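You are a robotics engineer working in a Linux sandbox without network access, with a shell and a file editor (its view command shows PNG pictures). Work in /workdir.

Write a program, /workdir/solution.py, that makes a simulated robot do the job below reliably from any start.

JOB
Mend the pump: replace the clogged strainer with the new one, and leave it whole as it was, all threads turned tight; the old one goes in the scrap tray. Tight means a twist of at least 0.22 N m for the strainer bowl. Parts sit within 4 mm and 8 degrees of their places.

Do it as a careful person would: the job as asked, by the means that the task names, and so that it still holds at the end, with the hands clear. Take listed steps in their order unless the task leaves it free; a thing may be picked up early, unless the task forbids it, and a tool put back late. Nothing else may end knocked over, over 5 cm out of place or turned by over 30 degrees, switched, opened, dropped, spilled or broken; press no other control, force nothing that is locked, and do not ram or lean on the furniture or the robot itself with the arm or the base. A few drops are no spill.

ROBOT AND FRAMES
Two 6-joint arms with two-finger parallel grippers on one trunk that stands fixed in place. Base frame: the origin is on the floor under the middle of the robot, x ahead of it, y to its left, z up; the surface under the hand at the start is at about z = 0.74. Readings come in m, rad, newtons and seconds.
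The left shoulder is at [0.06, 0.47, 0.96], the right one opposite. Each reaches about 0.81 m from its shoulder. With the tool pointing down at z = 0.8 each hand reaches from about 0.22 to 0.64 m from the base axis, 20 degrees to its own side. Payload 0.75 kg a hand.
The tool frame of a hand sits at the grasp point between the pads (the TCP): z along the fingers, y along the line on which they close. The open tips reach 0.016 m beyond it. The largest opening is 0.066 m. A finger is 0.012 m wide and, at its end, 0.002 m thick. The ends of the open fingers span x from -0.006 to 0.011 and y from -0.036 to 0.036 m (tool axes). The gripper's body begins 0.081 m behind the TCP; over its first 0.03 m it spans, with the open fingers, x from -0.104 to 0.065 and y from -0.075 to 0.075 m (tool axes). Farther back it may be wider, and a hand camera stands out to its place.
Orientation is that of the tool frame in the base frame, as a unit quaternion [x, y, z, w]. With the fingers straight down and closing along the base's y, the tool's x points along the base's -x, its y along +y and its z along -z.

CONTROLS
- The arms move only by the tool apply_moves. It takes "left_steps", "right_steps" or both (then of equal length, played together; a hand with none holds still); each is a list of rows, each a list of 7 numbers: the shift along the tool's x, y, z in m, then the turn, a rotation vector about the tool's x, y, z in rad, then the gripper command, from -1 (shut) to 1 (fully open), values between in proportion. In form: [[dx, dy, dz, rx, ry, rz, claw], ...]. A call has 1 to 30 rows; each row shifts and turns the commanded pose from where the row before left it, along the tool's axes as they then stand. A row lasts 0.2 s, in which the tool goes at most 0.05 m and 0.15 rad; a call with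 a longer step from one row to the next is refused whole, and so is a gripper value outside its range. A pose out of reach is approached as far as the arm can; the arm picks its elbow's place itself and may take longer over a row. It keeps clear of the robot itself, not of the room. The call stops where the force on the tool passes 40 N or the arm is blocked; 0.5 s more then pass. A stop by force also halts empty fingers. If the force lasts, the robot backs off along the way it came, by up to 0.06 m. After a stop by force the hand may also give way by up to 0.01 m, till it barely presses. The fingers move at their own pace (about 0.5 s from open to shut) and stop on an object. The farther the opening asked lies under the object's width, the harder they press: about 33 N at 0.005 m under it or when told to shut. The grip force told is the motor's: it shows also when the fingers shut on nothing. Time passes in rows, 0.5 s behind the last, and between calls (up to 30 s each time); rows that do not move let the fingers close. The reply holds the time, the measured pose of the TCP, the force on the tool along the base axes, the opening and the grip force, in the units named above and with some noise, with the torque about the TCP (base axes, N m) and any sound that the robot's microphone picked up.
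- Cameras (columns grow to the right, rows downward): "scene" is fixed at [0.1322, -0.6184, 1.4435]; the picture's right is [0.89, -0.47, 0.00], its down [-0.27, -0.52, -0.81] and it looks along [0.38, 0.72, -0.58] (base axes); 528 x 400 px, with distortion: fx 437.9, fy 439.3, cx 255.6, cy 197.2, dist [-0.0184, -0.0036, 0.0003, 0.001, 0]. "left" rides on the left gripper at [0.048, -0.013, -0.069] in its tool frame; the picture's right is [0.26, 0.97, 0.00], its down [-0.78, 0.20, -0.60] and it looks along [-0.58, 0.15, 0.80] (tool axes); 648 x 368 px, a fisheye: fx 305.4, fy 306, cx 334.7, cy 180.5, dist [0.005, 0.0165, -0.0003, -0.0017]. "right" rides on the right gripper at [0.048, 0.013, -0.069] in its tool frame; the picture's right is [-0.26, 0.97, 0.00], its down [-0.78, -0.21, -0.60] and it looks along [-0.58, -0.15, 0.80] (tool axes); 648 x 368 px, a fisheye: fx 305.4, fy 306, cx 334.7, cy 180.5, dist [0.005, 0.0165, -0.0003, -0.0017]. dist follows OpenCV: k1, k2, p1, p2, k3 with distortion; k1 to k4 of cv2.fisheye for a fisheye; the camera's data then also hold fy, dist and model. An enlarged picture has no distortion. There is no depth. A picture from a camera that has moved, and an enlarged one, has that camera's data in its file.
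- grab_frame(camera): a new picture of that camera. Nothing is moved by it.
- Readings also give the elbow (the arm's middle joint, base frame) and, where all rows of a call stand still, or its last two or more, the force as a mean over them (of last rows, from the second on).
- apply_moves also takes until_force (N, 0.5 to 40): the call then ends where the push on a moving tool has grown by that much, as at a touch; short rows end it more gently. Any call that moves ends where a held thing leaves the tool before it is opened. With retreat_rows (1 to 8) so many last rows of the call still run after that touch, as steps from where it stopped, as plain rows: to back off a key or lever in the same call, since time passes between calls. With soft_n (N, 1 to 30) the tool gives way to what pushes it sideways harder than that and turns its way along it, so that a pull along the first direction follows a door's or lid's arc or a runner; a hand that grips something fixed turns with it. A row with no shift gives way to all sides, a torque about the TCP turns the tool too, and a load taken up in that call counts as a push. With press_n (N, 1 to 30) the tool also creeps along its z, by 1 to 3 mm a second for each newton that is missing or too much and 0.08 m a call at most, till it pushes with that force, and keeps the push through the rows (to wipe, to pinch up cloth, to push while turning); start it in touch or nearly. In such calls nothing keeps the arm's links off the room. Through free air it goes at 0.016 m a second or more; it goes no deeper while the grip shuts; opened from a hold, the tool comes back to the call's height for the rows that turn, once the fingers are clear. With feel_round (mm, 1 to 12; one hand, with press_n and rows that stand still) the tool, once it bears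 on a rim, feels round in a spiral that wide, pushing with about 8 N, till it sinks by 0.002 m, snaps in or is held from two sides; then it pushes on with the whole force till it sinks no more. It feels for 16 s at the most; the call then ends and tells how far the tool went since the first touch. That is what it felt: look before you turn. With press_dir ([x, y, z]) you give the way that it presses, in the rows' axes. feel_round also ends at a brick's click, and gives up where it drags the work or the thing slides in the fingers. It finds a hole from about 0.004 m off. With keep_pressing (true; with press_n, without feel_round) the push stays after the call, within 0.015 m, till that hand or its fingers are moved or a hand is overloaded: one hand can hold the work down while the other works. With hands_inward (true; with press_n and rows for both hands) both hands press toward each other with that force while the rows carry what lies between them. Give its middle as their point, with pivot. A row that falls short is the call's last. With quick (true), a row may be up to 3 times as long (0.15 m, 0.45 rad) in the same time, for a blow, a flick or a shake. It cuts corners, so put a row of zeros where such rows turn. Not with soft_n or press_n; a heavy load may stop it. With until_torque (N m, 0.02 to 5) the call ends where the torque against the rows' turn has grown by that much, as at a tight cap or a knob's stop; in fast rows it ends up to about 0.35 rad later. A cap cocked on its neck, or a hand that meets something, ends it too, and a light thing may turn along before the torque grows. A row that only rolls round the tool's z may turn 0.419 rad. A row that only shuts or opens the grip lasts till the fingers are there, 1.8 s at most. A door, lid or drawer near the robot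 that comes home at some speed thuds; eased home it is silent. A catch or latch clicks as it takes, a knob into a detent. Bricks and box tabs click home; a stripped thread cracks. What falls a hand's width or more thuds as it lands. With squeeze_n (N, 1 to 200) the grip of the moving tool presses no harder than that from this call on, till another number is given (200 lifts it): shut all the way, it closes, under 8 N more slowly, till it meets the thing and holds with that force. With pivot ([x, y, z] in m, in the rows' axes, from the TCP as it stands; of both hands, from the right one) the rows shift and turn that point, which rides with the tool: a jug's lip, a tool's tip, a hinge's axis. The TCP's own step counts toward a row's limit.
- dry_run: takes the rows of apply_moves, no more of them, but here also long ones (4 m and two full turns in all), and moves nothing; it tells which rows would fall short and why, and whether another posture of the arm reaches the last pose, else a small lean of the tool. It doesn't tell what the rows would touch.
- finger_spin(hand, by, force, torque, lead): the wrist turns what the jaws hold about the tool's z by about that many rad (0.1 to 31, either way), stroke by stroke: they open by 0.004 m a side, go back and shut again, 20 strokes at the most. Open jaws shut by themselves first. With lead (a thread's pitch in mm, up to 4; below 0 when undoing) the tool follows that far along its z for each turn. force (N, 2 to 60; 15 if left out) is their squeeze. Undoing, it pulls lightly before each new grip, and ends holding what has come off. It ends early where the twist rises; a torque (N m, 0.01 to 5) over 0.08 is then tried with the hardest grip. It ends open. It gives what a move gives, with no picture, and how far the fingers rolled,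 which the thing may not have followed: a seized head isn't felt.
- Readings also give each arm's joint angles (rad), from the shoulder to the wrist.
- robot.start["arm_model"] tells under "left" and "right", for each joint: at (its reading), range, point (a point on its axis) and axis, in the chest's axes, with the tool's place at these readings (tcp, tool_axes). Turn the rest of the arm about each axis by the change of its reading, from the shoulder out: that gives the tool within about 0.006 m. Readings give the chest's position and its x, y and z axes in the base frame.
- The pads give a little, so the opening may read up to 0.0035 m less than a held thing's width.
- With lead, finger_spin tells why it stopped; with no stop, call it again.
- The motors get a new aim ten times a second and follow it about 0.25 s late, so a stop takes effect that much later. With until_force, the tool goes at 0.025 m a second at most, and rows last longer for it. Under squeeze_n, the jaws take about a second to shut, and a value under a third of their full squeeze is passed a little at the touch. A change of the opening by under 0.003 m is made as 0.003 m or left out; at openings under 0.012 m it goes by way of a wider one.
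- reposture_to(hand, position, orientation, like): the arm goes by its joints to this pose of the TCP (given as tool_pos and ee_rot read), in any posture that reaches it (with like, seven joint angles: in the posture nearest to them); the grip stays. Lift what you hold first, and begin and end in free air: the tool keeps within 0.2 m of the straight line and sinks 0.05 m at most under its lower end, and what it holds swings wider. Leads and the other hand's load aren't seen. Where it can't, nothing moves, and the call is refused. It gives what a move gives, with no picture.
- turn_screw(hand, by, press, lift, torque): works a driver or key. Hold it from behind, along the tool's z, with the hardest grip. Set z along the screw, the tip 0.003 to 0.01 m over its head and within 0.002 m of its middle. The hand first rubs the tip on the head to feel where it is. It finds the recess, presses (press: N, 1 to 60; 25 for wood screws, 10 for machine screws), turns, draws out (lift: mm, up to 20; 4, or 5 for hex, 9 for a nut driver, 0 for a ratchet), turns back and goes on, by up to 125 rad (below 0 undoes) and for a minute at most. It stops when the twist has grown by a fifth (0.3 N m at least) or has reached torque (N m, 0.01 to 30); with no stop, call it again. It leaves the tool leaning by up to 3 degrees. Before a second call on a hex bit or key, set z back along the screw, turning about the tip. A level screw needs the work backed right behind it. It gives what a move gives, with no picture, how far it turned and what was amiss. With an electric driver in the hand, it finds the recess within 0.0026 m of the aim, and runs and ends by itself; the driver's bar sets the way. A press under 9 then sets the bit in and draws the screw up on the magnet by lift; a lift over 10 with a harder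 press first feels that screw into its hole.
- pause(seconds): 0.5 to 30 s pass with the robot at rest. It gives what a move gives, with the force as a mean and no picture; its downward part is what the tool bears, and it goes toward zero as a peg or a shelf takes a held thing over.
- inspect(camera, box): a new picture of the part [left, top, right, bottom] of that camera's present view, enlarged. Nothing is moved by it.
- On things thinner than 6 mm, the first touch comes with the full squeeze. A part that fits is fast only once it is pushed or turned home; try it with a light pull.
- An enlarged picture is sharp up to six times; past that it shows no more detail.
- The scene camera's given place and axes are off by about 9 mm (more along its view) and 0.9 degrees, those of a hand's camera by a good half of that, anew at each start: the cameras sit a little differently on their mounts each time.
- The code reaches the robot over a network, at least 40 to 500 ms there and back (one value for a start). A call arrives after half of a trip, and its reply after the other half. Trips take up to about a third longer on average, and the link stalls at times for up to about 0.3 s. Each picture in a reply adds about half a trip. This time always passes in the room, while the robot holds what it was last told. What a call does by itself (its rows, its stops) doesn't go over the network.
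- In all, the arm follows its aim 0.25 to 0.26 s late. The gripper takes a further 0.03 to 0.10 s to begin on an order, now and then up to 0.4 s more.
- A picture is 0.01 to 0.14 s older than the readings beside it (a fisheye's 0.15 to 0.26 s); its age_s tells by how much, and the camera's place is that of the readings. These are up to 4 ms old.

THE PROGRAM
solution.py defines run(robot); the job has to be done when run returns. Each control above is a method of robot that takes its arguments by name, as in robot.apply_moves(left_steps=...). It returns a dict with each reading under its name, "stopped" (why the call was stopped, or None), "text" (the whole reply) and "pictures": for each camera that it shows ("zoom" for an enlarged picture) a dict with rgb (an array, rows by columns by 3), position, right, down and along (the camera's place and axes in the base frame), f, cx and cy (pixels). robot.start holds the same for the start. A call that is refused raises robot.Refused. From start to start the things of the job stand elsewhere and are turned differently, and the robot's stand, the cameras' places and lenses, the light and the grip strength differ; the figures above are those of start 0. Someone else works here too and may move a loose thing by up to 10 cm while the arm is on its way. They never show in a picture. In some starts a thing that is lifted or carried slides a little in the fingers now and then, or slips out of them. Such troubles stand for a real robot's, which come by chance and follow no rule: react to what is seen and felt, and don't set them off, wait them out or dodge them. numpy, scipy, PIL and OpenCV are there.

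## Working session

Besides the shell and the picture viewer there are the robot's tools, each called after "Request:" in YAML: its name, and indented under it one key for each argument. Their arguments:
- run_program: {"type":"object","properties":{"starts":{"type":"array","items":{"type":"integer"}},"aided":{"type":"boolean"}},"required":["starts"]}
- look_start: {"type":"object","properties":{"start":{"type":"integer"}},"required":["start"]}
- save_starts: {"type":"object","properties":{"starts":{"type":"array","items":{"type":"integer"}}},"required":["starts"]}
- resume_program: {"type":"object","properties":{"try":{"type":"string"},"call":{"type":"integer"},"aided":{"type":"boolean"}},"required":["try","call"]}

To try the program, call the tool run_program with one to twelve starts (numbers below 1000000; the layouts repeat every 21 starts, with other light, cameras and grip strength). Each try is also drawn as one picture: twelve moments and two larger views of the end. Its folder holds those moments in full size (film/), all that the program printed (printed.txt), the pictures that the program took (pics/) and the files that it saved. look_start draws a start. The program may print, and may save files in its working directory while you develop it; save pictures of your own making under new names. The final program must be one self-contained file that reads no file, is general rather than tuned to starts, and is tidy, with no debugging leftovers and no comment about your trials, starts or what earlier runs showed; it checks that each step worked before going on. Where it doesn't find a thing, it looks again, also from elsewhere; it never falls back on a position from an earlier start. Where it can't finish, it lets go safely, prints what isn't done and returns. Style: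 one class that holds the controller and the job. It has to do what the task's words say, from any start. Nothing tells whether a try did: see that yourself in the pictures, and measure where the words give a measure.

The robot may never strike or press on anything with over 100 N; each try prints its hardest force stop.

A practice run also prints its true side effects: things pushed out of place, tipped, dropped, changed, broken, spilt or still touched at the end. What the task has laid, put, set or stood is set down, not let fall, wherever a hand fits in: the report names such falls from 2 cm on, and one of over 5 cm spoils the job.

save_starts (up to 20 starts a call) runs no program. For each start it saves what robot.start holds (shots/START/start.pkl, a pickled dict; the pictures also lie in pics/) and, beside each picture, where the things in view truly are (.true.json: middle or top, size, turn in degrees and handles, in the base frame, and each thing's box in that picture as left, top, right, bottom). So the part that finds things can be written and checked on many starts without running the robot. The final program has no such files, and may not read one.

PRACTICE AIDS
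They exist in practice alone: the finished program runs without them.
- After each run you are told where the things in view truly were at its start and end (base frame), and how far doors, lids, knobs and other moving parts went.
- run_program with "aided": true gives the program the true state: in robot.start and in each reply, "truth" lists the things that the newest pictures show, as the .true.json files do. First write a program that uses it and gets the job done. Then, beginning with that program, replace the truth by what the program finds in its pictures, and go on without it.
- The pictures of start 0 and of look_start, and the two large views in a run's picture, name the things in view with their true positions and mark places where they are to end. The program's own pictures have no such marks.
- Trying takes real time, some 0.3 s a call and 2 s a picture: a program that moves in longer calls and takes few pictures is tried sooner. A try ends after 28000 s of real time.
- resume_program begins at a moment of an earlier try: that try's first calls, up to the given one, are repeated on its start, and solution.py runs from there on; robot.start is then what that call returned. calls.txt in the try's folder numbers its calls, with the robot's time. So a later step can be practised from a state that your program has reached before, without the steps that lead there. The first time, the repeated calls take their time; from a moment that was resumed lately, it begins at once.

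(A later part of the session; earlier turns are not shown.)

View /workdir/pics/b.png

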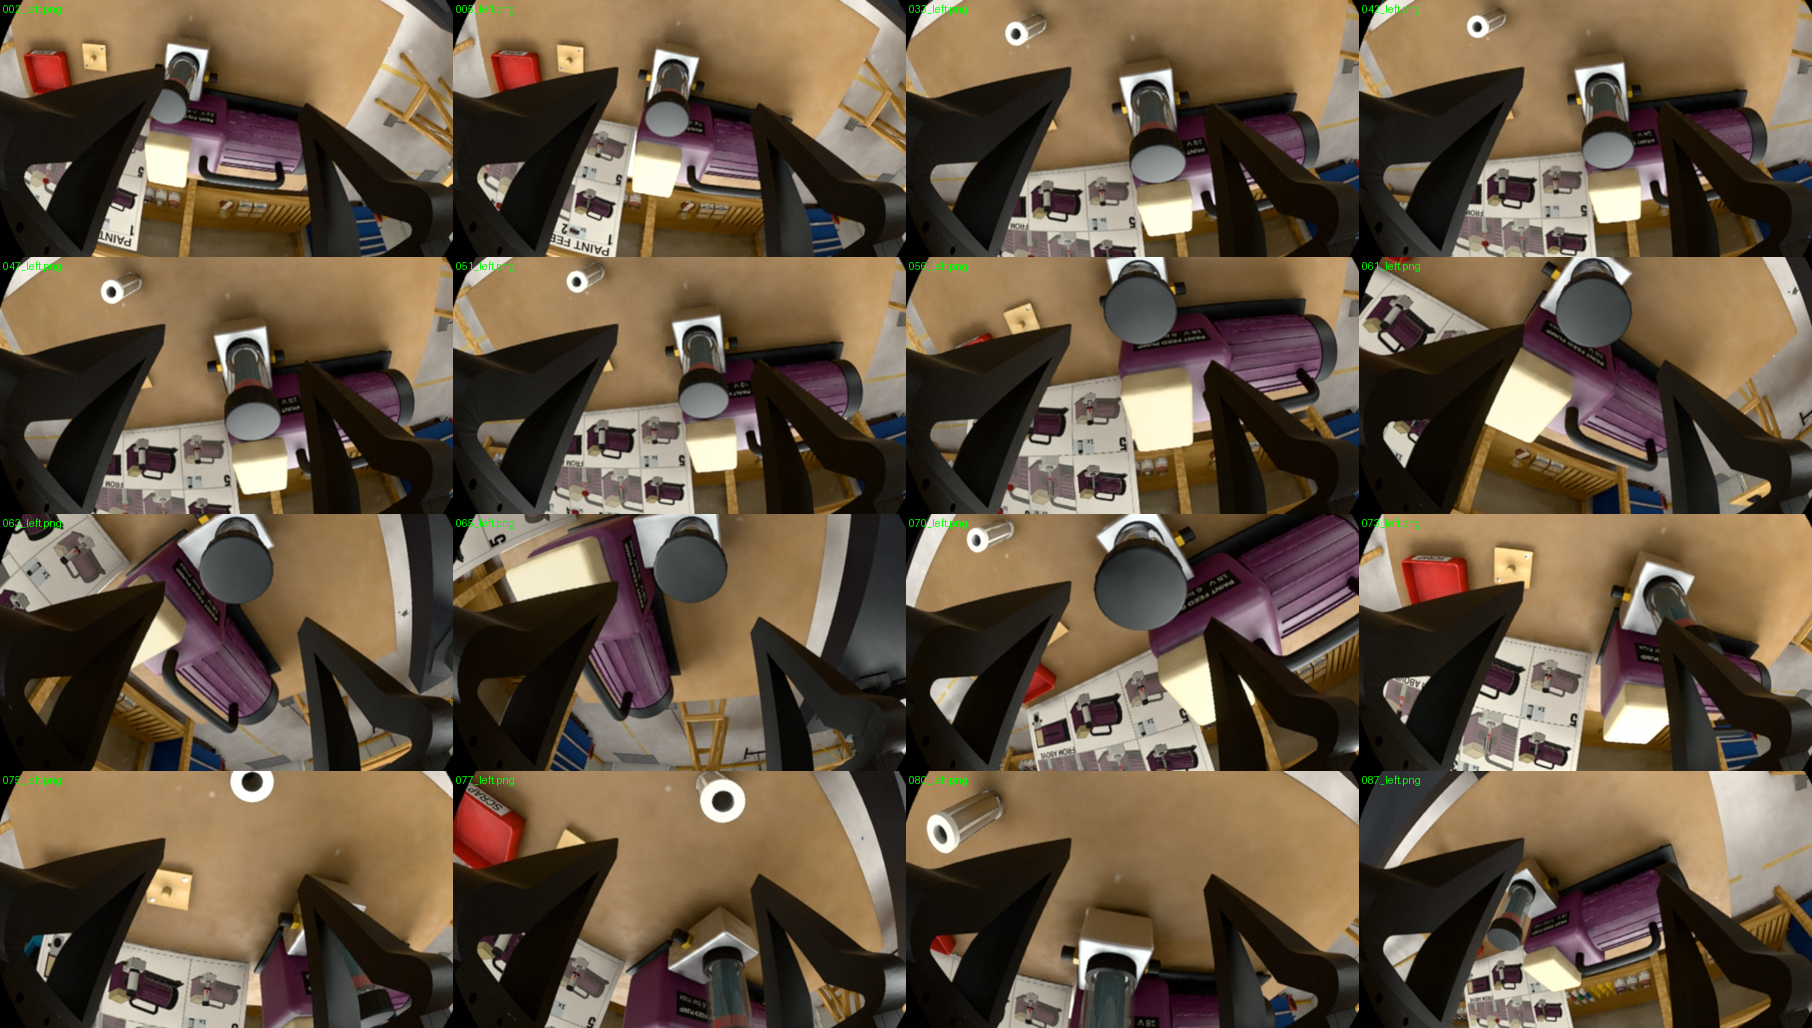

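View /workdir/pics/a.png

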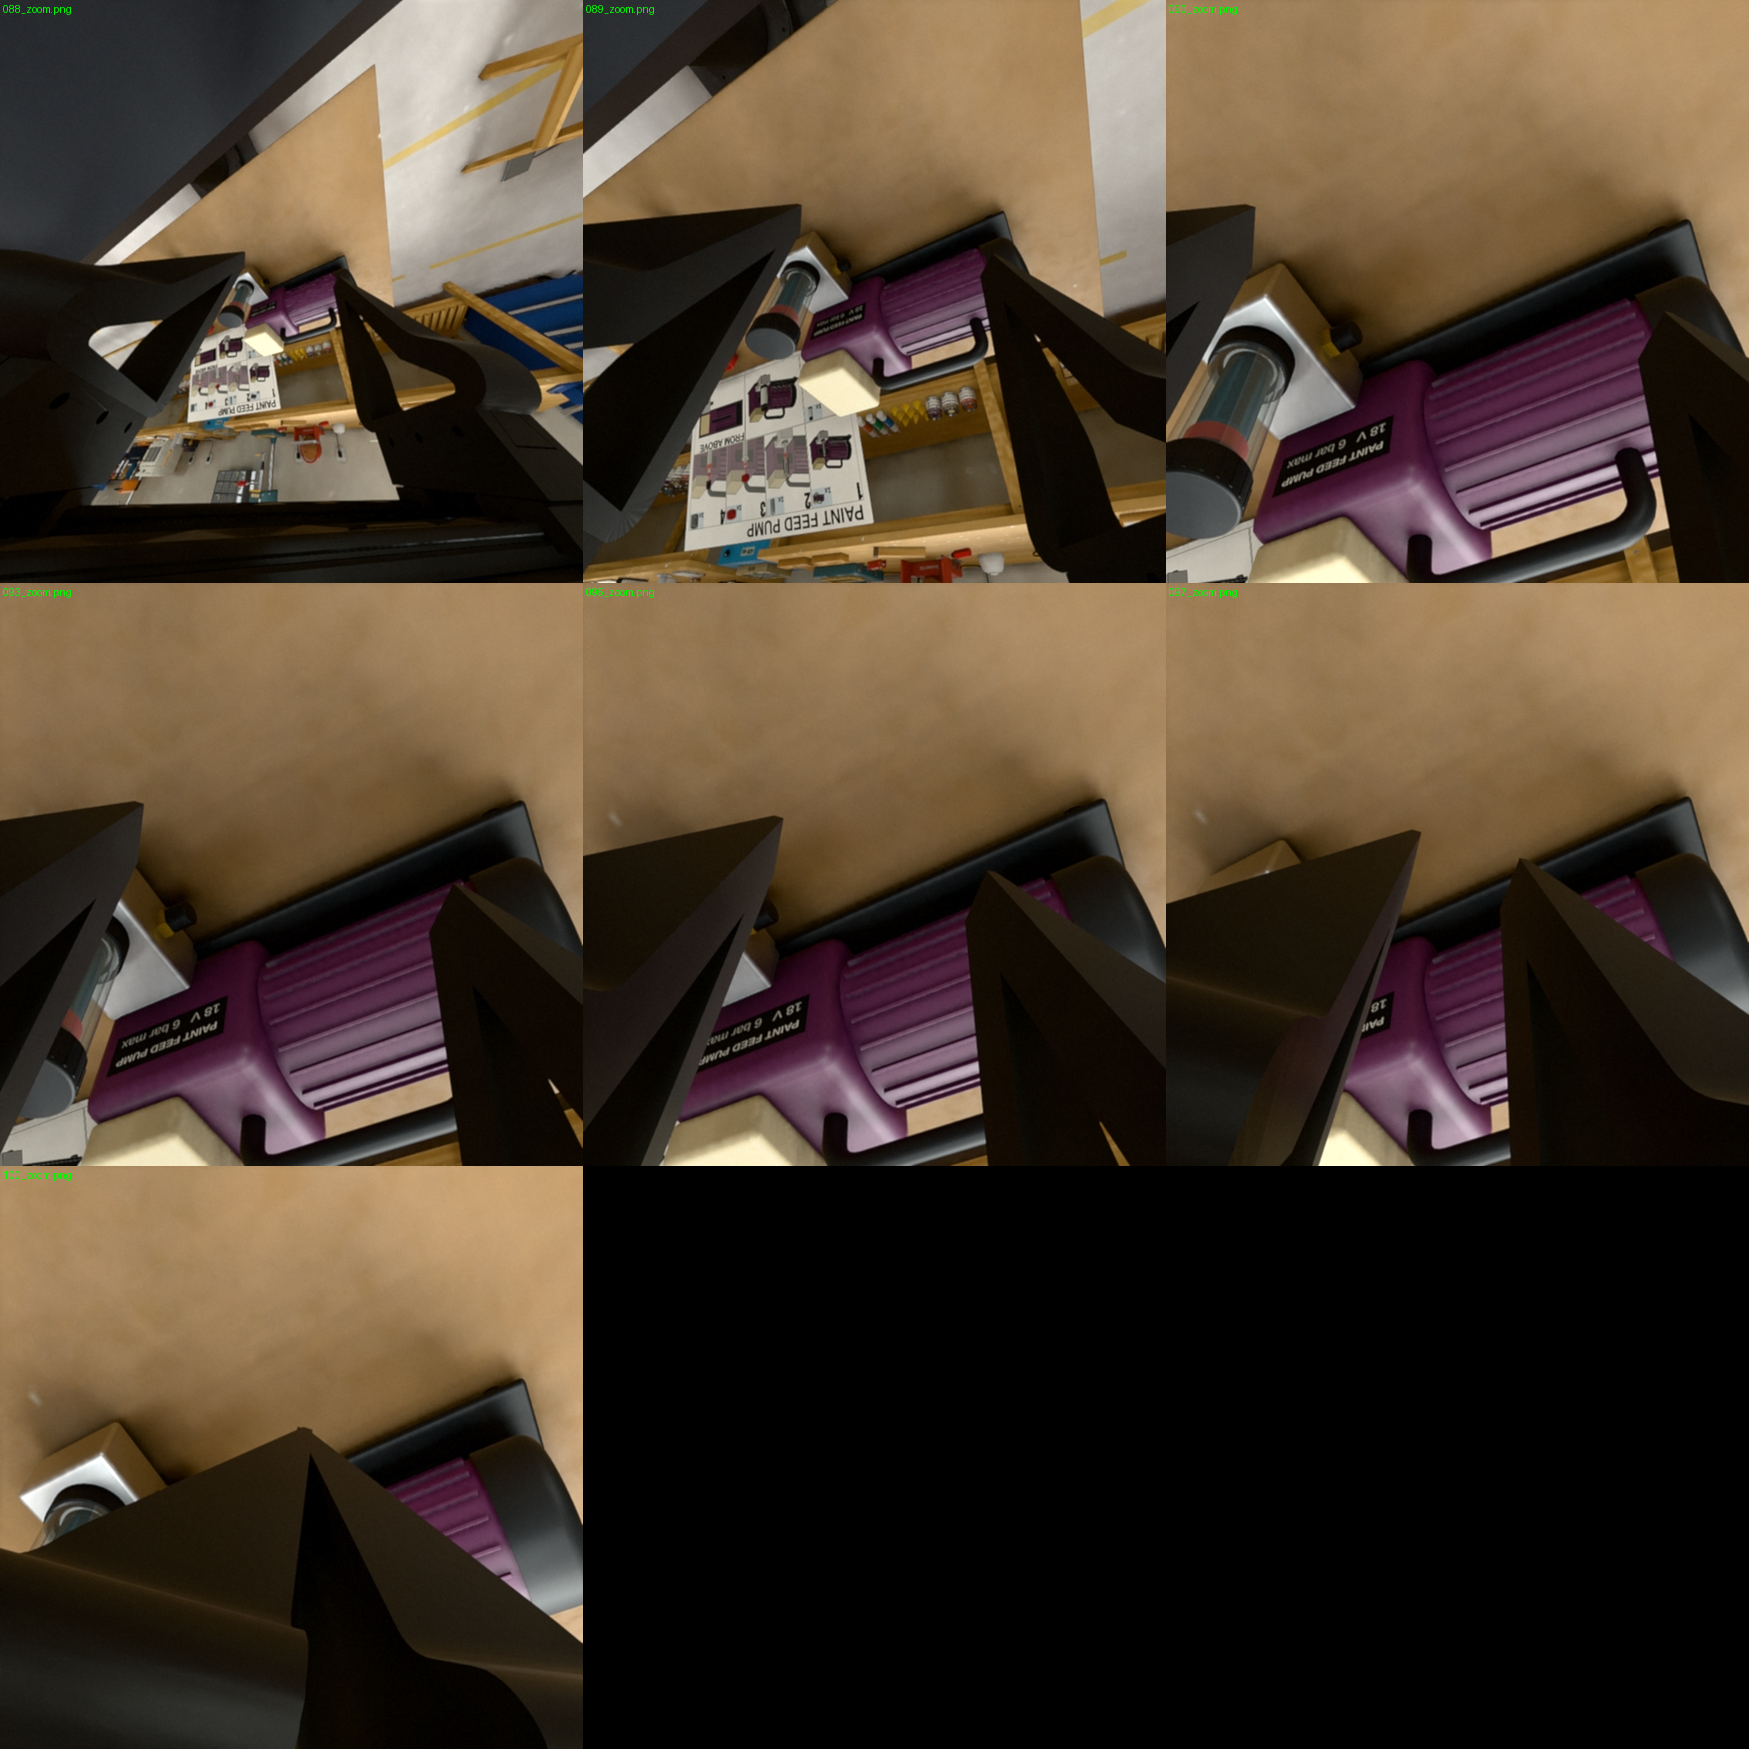

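```bash
cd /workdir; cat > sfm.py <<'E'
import pickle,sys,numpy as np,cv2
from scipy.spatial.transform import Rotation as Rot
from scipy.optimize import least_squares
from scipy.sparse import lil_matrix
import scipy.sparse as sp, scipy.sparse.linalg as spl
np.set_printoptions(precision=2,suppress=True,linewidth=200)
def rays(p,uv):
    uv=np.asarray(uv,float)
    if p.get('model')=='fisheye':
        x=(uv[:,0]-p['cx'])/p['f'];y=(uv[:,1]-p['cy'])/p['fy'];r=np.hypot(x,y)+1e-12;t=r.copy();k=p['dist']
        for i in range(10): t=r/(1+k[0]*t**2+k[1]*t**4+k[2]*t**6+k[3]*t**8)
        return np.c_[x/r*np.sin(t),y/r*np.sin(t),np.cos(t)]
    v=np.c_[(uv[:,0]-p['cx'])/p['f'],(uv[:,1]-p['cy'])/p.get('fy',p['f']),np.ones(len(uv))]
    return v/np.linalg.norm(v,axis=1)[:,None]
def camR(p): return Rot.from_matrix(np.c_[p['right'],p['down'],p['along']]).as_matrix()
def solve(P,verbose=True,mask=None):
    sift=cv2.SIFT_create(1500,contrastThreshold=0.015)
    F=[]
    for p in P:
        g=cv2.cvtColor(p['rgb'],cv2.COLOR_RGB2GRAY)
        k,d=sift.detectAndCompute(g,None)
        uv=np.array([q.pt for q in k])-0.25
        dark=cv2.erode(g,np.ones((9,9)))
        big=cv2.dilate(cv2.morphologyEx((g<45).astype('u1'),cv2.MORPH_OPEN,np.ones((21,21))),np.ones((15,15)))
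        ok=big[uv[:,1].astype(int),uv[:,0].astype(int)]==0
        d=np.sqrt(d/d.sum(1,keepdims=True)).astype('f4')
        F.append((uv[ok],rays(p,uv[ok]),d[ok]))
    R0=np.array([camR(p) for p in P]);C0=np.array([p['position'] for p in P])
    par={}
    def find(a):
        while par.setdefault(a,a)!=a: par[a]=par[par[a]];a=par[a]
        return a
    bf=cv2.BFMatcher()
    for i in range(len(P)):
        for j in range(i+1,len(P)):
            m=[a for a,b in bf.knnMatch(F[i][2],F[j][2],k=2) if a.distance<0.7*b.distance]
            if len(m)<15: continue
            a=np.array([x.queryIdx for x in m]);b=np.array([x.trainIdx for x in m])
            ra,rb=F[i][1][a],F[j][1][b]
            E,inl=cv2.findEssentialMat(ra[:,:2]/ra[:,2:],rb[:,:2]/rb[:,2:],np.eye(3),cv2.RANSAC,0.999,0.003)
            if E is None or inl.sum()<12: continue
            for x,y in zip(a[inl[:,0]>0],b[inl[:,0]>0]): par[find((i,x))]=find((j,y))
    T={}
    for a in list(par): T.setdefault(find(a),[]).append(a)
    tracks=[t for t in T.values() if len(t)>=4 and len({i for i,_ in t})==len(t)]
    X=[];obs=[]
    for t in tracks:
        A=np.zeros((3,3));b=np.zeros(3)
        cs=np.array([C0[i] for i,_ in t])
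        if np.ptp(cs,axis=0).max()<0.05: continue
        for i,k in t:
            r=R0[i]@F[i][1][k];M=np.eye(3)-np.outer(r,r);A+=M;b+=M@C0[i]
        x=np.linalg.solve(A,b)
        ang=[np.arccos(np.clip((x-C0[i])@R0[i]@F[i][1][k]/np.linalg.norm(x-C0[i]),-1,1)) for i,k in t]
        if np.median(ang)>0.05 or np.linalg.norm(x-cs[0])>3 or np.linalg.norm(x-cs[0])<0.1: continue
        obs+=[(i,len(X),*F[i][1][k]) for i,k in t];X.append(x)
    X=np.array(X);obs=np.array(obs);ci=obs[:,0].astype(int);xi=obs[:,1].astype(int);rr=obs[:,2:]
    R=R0.copy();C=C0.copy();n=len(P)
    def skew(v):
        o=np.zeros(len(v));return np.stack([np.c_[o,-v[:,2],v[:,1]],np.c_[v[:,2],o,-v[:,0]],np.c_[-v[:,1],v[:,0],o]],1)
    for it in range(40):
        d=X[xi]-C[ci];L=np.linalg.norm(d,axis=1);u=d/L[:,None];w=np.einsum('nij,nj->ni',R[ci],rr)
        e=u-w;en=np.linalg.norm(e,axis=1);s=max(0.001,0.03*0.75**it);W=1/np.sqrt(1+(en/s)**2)/0.001
        M=(np.eye(3)-u[:,:,None]*u[:,None,:])/L[:,None,None]
        Jb=np.concatenate([skew(w),-M,M],2)*W[:,None,None]
        cols=np.c_[ci[:,None]*6+np.arange(6),6*n+xi[:,None]*3+np.arange(3)]
        J=sp.csr_matrix((Jb.ravel(),(np.repeat(np.arange(3*len(e)),9),np.repeat(cols[:,None,:],3,1).ravel())),shape=(3*len(e),6*n+3*len(X)))
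        pw=np.r_[np.tile([1/0.1]*3+[1/0.02]*3,n),np.zeros(3*len(X))]
        pe=np.r_[np.c_[Rot.from_matrix(R@R0.transpose(0,2,1)).as_rotvec(),C-C0].ravel(),np.zeros(3*len(X))]
        H=(J.T@J+sp.diags(pw**2+np.r_[np.zeros(6*n),np.full(3*len(X),100.)])).tocsc();g=J.T@(e*W[:,None]).ravel()+pw**2*pe
        dx=-spl.spsolve(H,g);dc=dx[:6*n].reshape(n,6)
        R=Rot.from_rotvec(dc[:,:3]).as_matrix()@R;C+=dc[:,3:];X+=dx[6*n:].reshape(-1,3)
    if verbose: print('tracks',len(X),'median err px',np.median(en)*305,'inl',(en<0.003).mean())
    cnt=np.bincount(ci[en<0.003],minlength=n)
    return R,C,X,cnt,R0,C0
if __name__=='__main__':
    L=pickle.load(open(sys.argv[1]+'/log.pkl','rb'))['log'];L=[l for l in L if l['box'] is None]
    R,C,X,cnt,R0,C0=solve([l['pic'] for l in L])
    pickle.dump((R,C,X,cnt,R0,C0),open(sys.argv[1]+'/sfm.pkl','wb'))
    for i,l in enumerate(L):
        Rt=Rot.from_quat(l['state']['left_ee_rot']).as_matrix();pt=np.array(l['state']['left_tool_pos'])
        D=R[i]@R0[i].T
        print(i,cnt[i],'rot',np.degrees(Rot.from_matrix(D).as_rotvec()),'cam',(C[i]-C0[i])*1e3,'tcp',(C[i]+D@(pt-C0[i])-pt)*1e3,np.array(l['state']['left_joint angles']))
E
time python3 sfm.py runs/005_start4; python3 sfm.py runs/005_start3
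```

```text
tracks 546 median err px 0.20782954440453993 inl 0.8659228441754917
0 82 rot [ 0.23 -0.32  0.03] cam [ 1.08 -1.46 -2.03] tcp [ 1.46 -1.15 -1.72] [ 0.88  0.16  0.    1.35 -0.    1.65  0.88]
1 114 rot [ 0.18 -0.38  0.09] cam [ 2.13  0.04 -1.4 ] tcp [ 2.57  0.32 -1.05] [0.96 0.32 0.   1.17 0.   1.66 0.96]
2 169 rot [-0.19 -0.17 -0.  ] cam [2.42 0.62 0.43] tcp [2.63 0.38 0.6 ] [ 1.02  0.49  0.    1.07 -0.    1.59  0.62]
3 172 rot [-0.19 -0.17 -0.18] cam [ 1.03 -0.54  0.57] tcp [ 1.21 -0.93  0.73] [0.96 0.37 0.   1.31 0.   1.49 0.56]
4 143 rot [-0.11 -0.11 -0.21] cam [-0.   -2.32  0.06] tcp [ 0.09 -2.63  0.17] [0.89 0.19 0.   1.52 0.   1.43 0.48]
5 193 rot [-0.13 -0.2  -0.12] cam [ 1.69 -1.12  0.05] tcp [ 1.9  -1.38  0.24] [ 0.95  0.28  0.    1.36 -0.    1.47  0.56]
6 198 rot [-0.17 -0.15 -0.  ] cam [ 2.15 -0.45 -0.65] tcp [ 2.33 -0.67 -0.51] [ 0.96  0.34  0.    1.22 -0.    1.6   0.56]
7 207 rot [-0.16 -0.17 -0.11] cam [ 1.62 -0.84  0.62] tcp [ 1.8  -1.12  0.79] [0.96 0.34 0.   1.3  0.   1.51 0.56]
8 161 rot [-0.16  0.   -0.29] cam [ 1.23 -0.88  2.48] tcp [ 1.18 -1.32  2.5 ] [ 0.96  0.34  0.    1.41 -0.    1.4   0.56]
9 159 rot [-0.15 -0.1  -0.22] cam [ 1.27 -0.69  0.59] tcp [ 1.36 -1.06  0.69] [ 0.96  0.34  0.    1.35 -0.    1.47  0.56]
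10 158 rot [-0.24 -0.14 -0.18] cam [ 2.43 -1.39  1.25] tcp [ 2.58 -1.83  1.4 ] [ 1.01  0.3   0.    1.39 -0.    1.47  0.6 ]
11 202 rot [-0.15 -0.22 -0.12] cam [ 1.12 -1.22 -0.04] tcp [ 1.36 -1.49  0.17] [0.96 0.29 0.   1.35 0.   1.48 0.56]
12 180 rot [-0.1  -0.16 -0.11] cam [ 0.32  0.31 -0.98] tcp [ 0.5   0.09 -0.82] [0.9  0.39 0.   1.22 0.01 1.53 0.5 ]
13 168 rot [-0.18 -0.07 -0.19] cam [ 1.02 -0.42  0.79] tcp [ 1.09 -0.8   0.86] [0.95 0.37 0.   1.31 0.01 1.5  0.55]
14 130 rot [-0.31  0.15 -0.12] cam [ 1.54 -1.97  0.51] tcp [ 1.31 -2.43  0.55] [ 0.96  0.33  0.    1.32 -0.01  1.49  0.17]
15 194 rot [-0.16 -0.18 -0.14] cam [ 1.2  -0.89  0.11] tcp [ 1.4  -1.2   0.29] [0.96 0.33 0.   1.33 0.   1.48 0.55]
16 101 rot [ 0.2  -0.34 -0.11] cam [ 0.67 -0.5   0.6 ] tcp [ 1.11 -0.35  0.93] [0.96 0.32 0.   1.33 0.   1.49 0.95]
17 184 rot [-0.14 -0.15 -0.14] cam [ 1.25 -0.69  0.35] tcp [ 1.41 -0.98  0.49] [0.95 0.32 0.   1.32 0.   1.49 0.57]
18 74 rot [-0.39  0.02  0.17] cam [ 0.41 -0.26 -1.24] tcp [ 0.39 -0.72 -1.25] [0.9  0.51 0.   1.04 0.14 1.83 0.51]
19 159 rot [-0.15 -0.12 -0.15] cam [ 0.98 -0.95  0.53] tcp [ 1.1  -1.26  0.64] [0.95 0.37 0.   1.3  0.01 1.51 0.55]
20 159 rot [ 0.15 -0.29 -0.36] cam [ 2.01 -1.81  2.93] tcp [ 2.17 -2.09  3.22] [ 1.04  0.16  0.    1.59 -0.2   1.15  0.7 ]
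21 215 rot [-0.12 -0.21 -0.11] cam [ 1.5  -0.67  0.13] tcp [ 1.73 -0.91  0.34] [ 0.96  0.29  0.    1.35 -0.01  1.47  0.56]
22 172 rot [-0.21  0.29  0.09] cam [-2.35  1.08 -2.6 ] tcp [-2.66  0.9  -2.72] [0.8  0.6  0.   0.89 0.01 1.66 0.01]
23 140 rot [-0.   -0.01  0.09] cam [-2.71  1.68 -2.35] tcp [-2.68  1.75 -2.34] [0.8  0.61 0.   0.87 0.01 1.67 0.38]
24 79 rot [ 0.37 -0.2   0.09] cam [-3.25  2.24 -2.23] tcp [-3.03  2.76 -1.97] [ 0.8   0.61  0.    0.89 -0.01  1.65  0.8 ]
25 64 rot [ 0.76 -0.25  0.08] cam [-4.28  2.45 -2.31] tcp [-4.03  3.42 -1.74] [ 0.8   0.61  0.    0.89 -0.    1.66  1.2 ]
26 59 rot [ 1.06 -0.22  0.07] cam [-5.13  2.8  -2.57] tcp [-4.92  4.1  -1.68] [0.8  0.6  0.   0.9  0.   1.65 1.59]
27 25 rot [ 1.49 -0.02 -0.  ] cam [-5.56  2.43 -3.3 ] tcp [-5.53  4.21 -2.01] [ 0.8   0.59  0.    0.9  -0.    1.65  2.  ]
28 61 rot [ 0.38 -0.22 -0.09] cam [-4.39  2.   -1.  ] tcp [-4.11  2.39 -0.74] [0.8  0.59 0.   1.02 0.   1.52 0.81]
29 142 rot [-0.2   0.3  -0.12] cam [-3.21  0.88 -0.98] tcp [-3.63  0.55 -1.11] [ 0.8   0.59  0.    1.03  0.    1.52 -0.01]
30 87 rot [ 0.15 -0.62  0.26] cam [-0.    3.86 -1.51] tcp [ 0.7   4.27 -0.94] [ 0.98  0.83  0.    0.56 -0.01  1.72  0.97]
31 52 rot [-0.07 -0.48  0.06] cam [1.91 4.5  4.16] tcp [2.47 4.47 4.55] [ 1.11  1.    0.    0.48 -0.    1.67  1.11]
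32 25 rot [-0.15  0.19 -0.7 ] cam [ 0.47 10.29  9.53] tcp [0.65 9.68 9.32] [1.11 1.   0.   0.52 0.   1.64 1.6 ]
33 22 rot [ 0.6  -0.47 -0.64] cam [-3.44 -4.14  6.57] tcp [-2.75 -3.96  7.08] [1.04 0.42 0.   1.7  0.   1.02 1.05]
34 0 rot [0. 0. 0.] cam [0. 0. 0.] tcp [0. 0. 0.] [0.89 0.2  0.   2.07 0.01 0.87 0.48]
35 65 rot [-0.12 -0.14 -0.3 ] cam [-1.09 -4.6   0.79] tcp [-0.96 -5.    0.92] [ 0.88 -0.02  0.    1.81  0.    1.36  0.48]
36 64 rot [ 0.02  0.46 -0.14] cam [-2.56 -5.6  -2.14] tcp [-3.18 -5.68 -2.49] [ 0.58 -0.16  0.    1.78  0.01  1.52 -0.13]
tracks 471 median err px 0.2641781438798782 inl 0.8179696616102684
0 84 rot [-0.06 -0.59  1.03] cam [ 9.04  3.38 -1.04] tcp [ 9.51  4.14 -0.58] [1.05 0.23 0.   1.26 0.   1.67 1.04]
1 97 rot [ 0.3  -0.4   1.07] cam [ 5.22  1.71 -2.52] tcp [ 5.45  2.93 -2.13] [0.96 0.32 0.   1.16 0.   1.67 0.96]
2 137 rot [-0.06 -0.6   0.8 ] cam [0.16 3.45 1.9 ] tcp [0.97 4.05 2.41] [1.01 0.48 0.   1.08 0.   1.58 0.61]
3 108 rot [ 0.1  -0.55  0.26] cam [0.85 1.54 1.33] tcp [1.55 1.88 1.77] [0.96 0.38 0.   1.29 0.   1.49 0.55]
4 100 rot [ 0.28 -0.38  0.11] cam [ 4.25 -1.46 -1.19] tcp [ 4.72 -1.03 -0.9 ] [0.89 0.19 0.   1.52 0.   1.42 0.48]
5 144 rot [ 0.05 -0.49  0.42] cam [ 3.26  1.37 -0.49] tcp [ 3.9   1.78 -0.09] [0.96 0.28 0.   1.36 0.   1.47 0.55]
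6 151 rot [ 0.12 -0.53  0.77] cam [ 3.72  1.8  -1.31] tcp [ 4.44  2.59 -0.88] [ 0.96  0.33  0.    1.23 -0.    1.59  0.56]
7 147 rot [ 0.03 -0.57  0.48] cam [ 2.23  1.39 -0.29] tcp [2.96 1.84 0.18] [ 0.96  0.34  0.    1.29 -0.    1.51  0.56]
8 111 rot [-0.01 -0.43 -0.07] cam [0.87 0.81 2.95] tcp [1.37 0.74 3.31] [0.96 0.34 0.   1.41 0.   1.38 0.56]
9 154 rot [ 0.14 -0.54  0.21] cam [1.92 0.88 1.13] tcp [2.6  1.22 1.55] [0.96 0.34 0.   1.35 0.   1.48 0.55]
10 112 rot [-0.1  -0.7   0.23] cam [3.89 2.45 1.73] tcp [4.76 2.51 2.33] [ 1.01  0.29  0.    1.39 -0.    1.47  0.61]
11 162 rot [ 0.   -0.49  0.44] cam [ 3.26  1.42 -0.01] tcp [3.91 1.8  0.4 ] [ 0.97  0.29  0.    1.35 -0.    1.48  0.58]
12 143 rot [ 0.26 -0.42  0.52] cam [ 0.15  0.16 -1.33] tcp [ 0.72  0.9  -1.01] [0.91 0.39 0.   1.22 0.   1.52 0.5 ]
13 125 rot [ 0.15 -0.59  0.27] cam [1.16 0.97 1.22] tcp [1.9  1.37 1.69] [0.95 0.36 0.   1.31 0.   1.49 0.55]
14 93 rot [-0.05 -0.63  0.32] cam [2.85 1.36 0.18] tcp [3.74 1.53 0.66] [ 0.96  0.33  0.    1.33 -0.    1.48  0.16]
15 146 rot [ 0.1  -0.52  0.3 ] cam [2.53 1.2  0.29] tcp [3.19 1.58 0.72] [0.96 0.33 0.   1.33 0.   1.49 0.55]
16 75 rot [ 0.19 -0.39  0.36] cam [2.06 1.05 0.  ] tcp [2.45 1.57 0.36] [0.96 0.32 0.   1.32 0.   1.49 0.96]
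17 159 rot [ 0.09 -0.51  0.42] cam [2.41 1.4  0.17] tcp [3.07 1.86 0.59] [0.96 0.32 0.   1.32 0.   1.49 0.57]
18 47 rot [ 1.24 -0.85  0.58] cam [-0.54  1.21 -1.8 ] tcp [ 0.63  3.22 -1.35] [0.9  0.51 0.   1.04 0.14 1.83 0.51]
19 126 rot [ 0.16 -0.55  0.26] cam [1.24 0.98 1.5 ] tcp [1.94 1.39 1.94] [0.95 0.37 0.   1.3  0.01 1.5  0.54]
20 134 rot [-1.27 -0.03 -0.28] cam [ 4.42 -0.3   3.71] tcp [ 4.37 -1.76  4.09] [ 1.04  0.16  0.    1.58 -0.2   1.16  0.7 ]
21 150 rot [ 0.   -0.49  0.44] cam [3.45 1.36 0.08] tcp [4.1  1.74 0.51] [ 0.96  0.29  0.    1.35 -0.01  1.47  0.57]
22 104 rot [ 0.52 -0.29  1.02] cam [-4.88 -2.94 -4.65] tcp [-4.08 -1.59 -4.67] [0.8  0.61 0.   0.87 0.01 1.67 0.  ]
23 102 rot [ 0.66 -0.25  0.93] cam [-5.57 -3.08 -4.07] tcp [-5.16 -1.51 -3.93] [0.8  0.61 0.   0.89 0.   1.66 0.39]
24 47 rot [ 0.85 -0.15  0.94] cam [-6.59 -3.66 -4.57] tcp [-6.63 -1.88 -4.25] [0.8  0.61 0.   0.89 0.01 1.66 0.8 ]
25 74 rot [0.89 0.07 0.98] cam [-6.05 -4.7  -4.45] tcp [-6.67 -2.99 -4.01] [0.8  0.59 0.   0.9  0.   1.65 1.2 ]
26 48 rot [0.82 0.28 0.99] cam [-5.68 -4.68 -4.25] tcp [-6.77 -3.31 -3.74] [0.8  0.59 0.   0.9  0.   1.65 1.6 ]
27 14 rot [0.61 0.28 0.86] cam [-6.7  -4.21 -4.11] tcp [-7.78 -3.41 -3.6 ] [ 0.8   0.59  0.    0.9  -0.    1.65  2.  ]
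28 38 rot [ 0.78 -0.03  0.51] cam [-7.91 -4.07 -1.94] tcp [-7.98 -2.72 -1.75] [0.8  0.58 0.   1.03 0.   1.52 0.81]
29 95 rot [ 0.47 -0.21  0.49] cam [-6.06 -3.58 -2.  ] tcp [-5.58 -2.65 -2.05] [0.8  0.58 0.   1.03 0.   1.52 0.  ]
30 87 rot [ 0.06 -0.07  1.21] cam [-6.18  3.27  4.42] tcp [-6.36  4.34  4.49] [ 0.99  0.83  0.    0.58 -0.01  1.72  0.98]
31 57 rot [-0.22 -0.82  1.41] cam [-11.36   3.96  10.1 ] tcp [-10.73   4.87  10.73] [ 1.1   0.99  0.    0.5  -0.01  1.66  1.11]
32 13 rot [-0.66 -0.41  0.7 ] cam [-11.52   8.51  13.74] tcp [-11.46   8.14  13.58] [1.11 1.02 0.   0.48 0.   1.66 1.61]
33 12 rot [-0.42 -0.58 -1.16] cam [-7.69 -2.34  9.4 ] tcp [-6.77 -3.8   9.8 ] [1.03 0.42 0.   1.71 0.01 1.02 1.03]
34 0 rot [0. 0. 0.] cam [0. 0. 0.] tcp [0. 0. 0.] [0.89 0.2  0.   2.06 0.01 0.88 0.49]
35 56 rot [ 0.34 -0.35 -0.26] cam [ 9.22 -2.76 -0.19] tcp [ 9.62 -2.55  0.05] [ 0.88 -0.02  0.    1.82  0.    1.35  0.47]
36 53 rot [1.19 0.32 0.48] cam [12.41 -7.18 -8.54] tcp [12.21 -5.38 -9.24] [ 0.58 -0.17  0.    1.79  0.01  1.51 -0.13]
real	0m12.974s
user	0m15.391s
sys	0m0.610s
```

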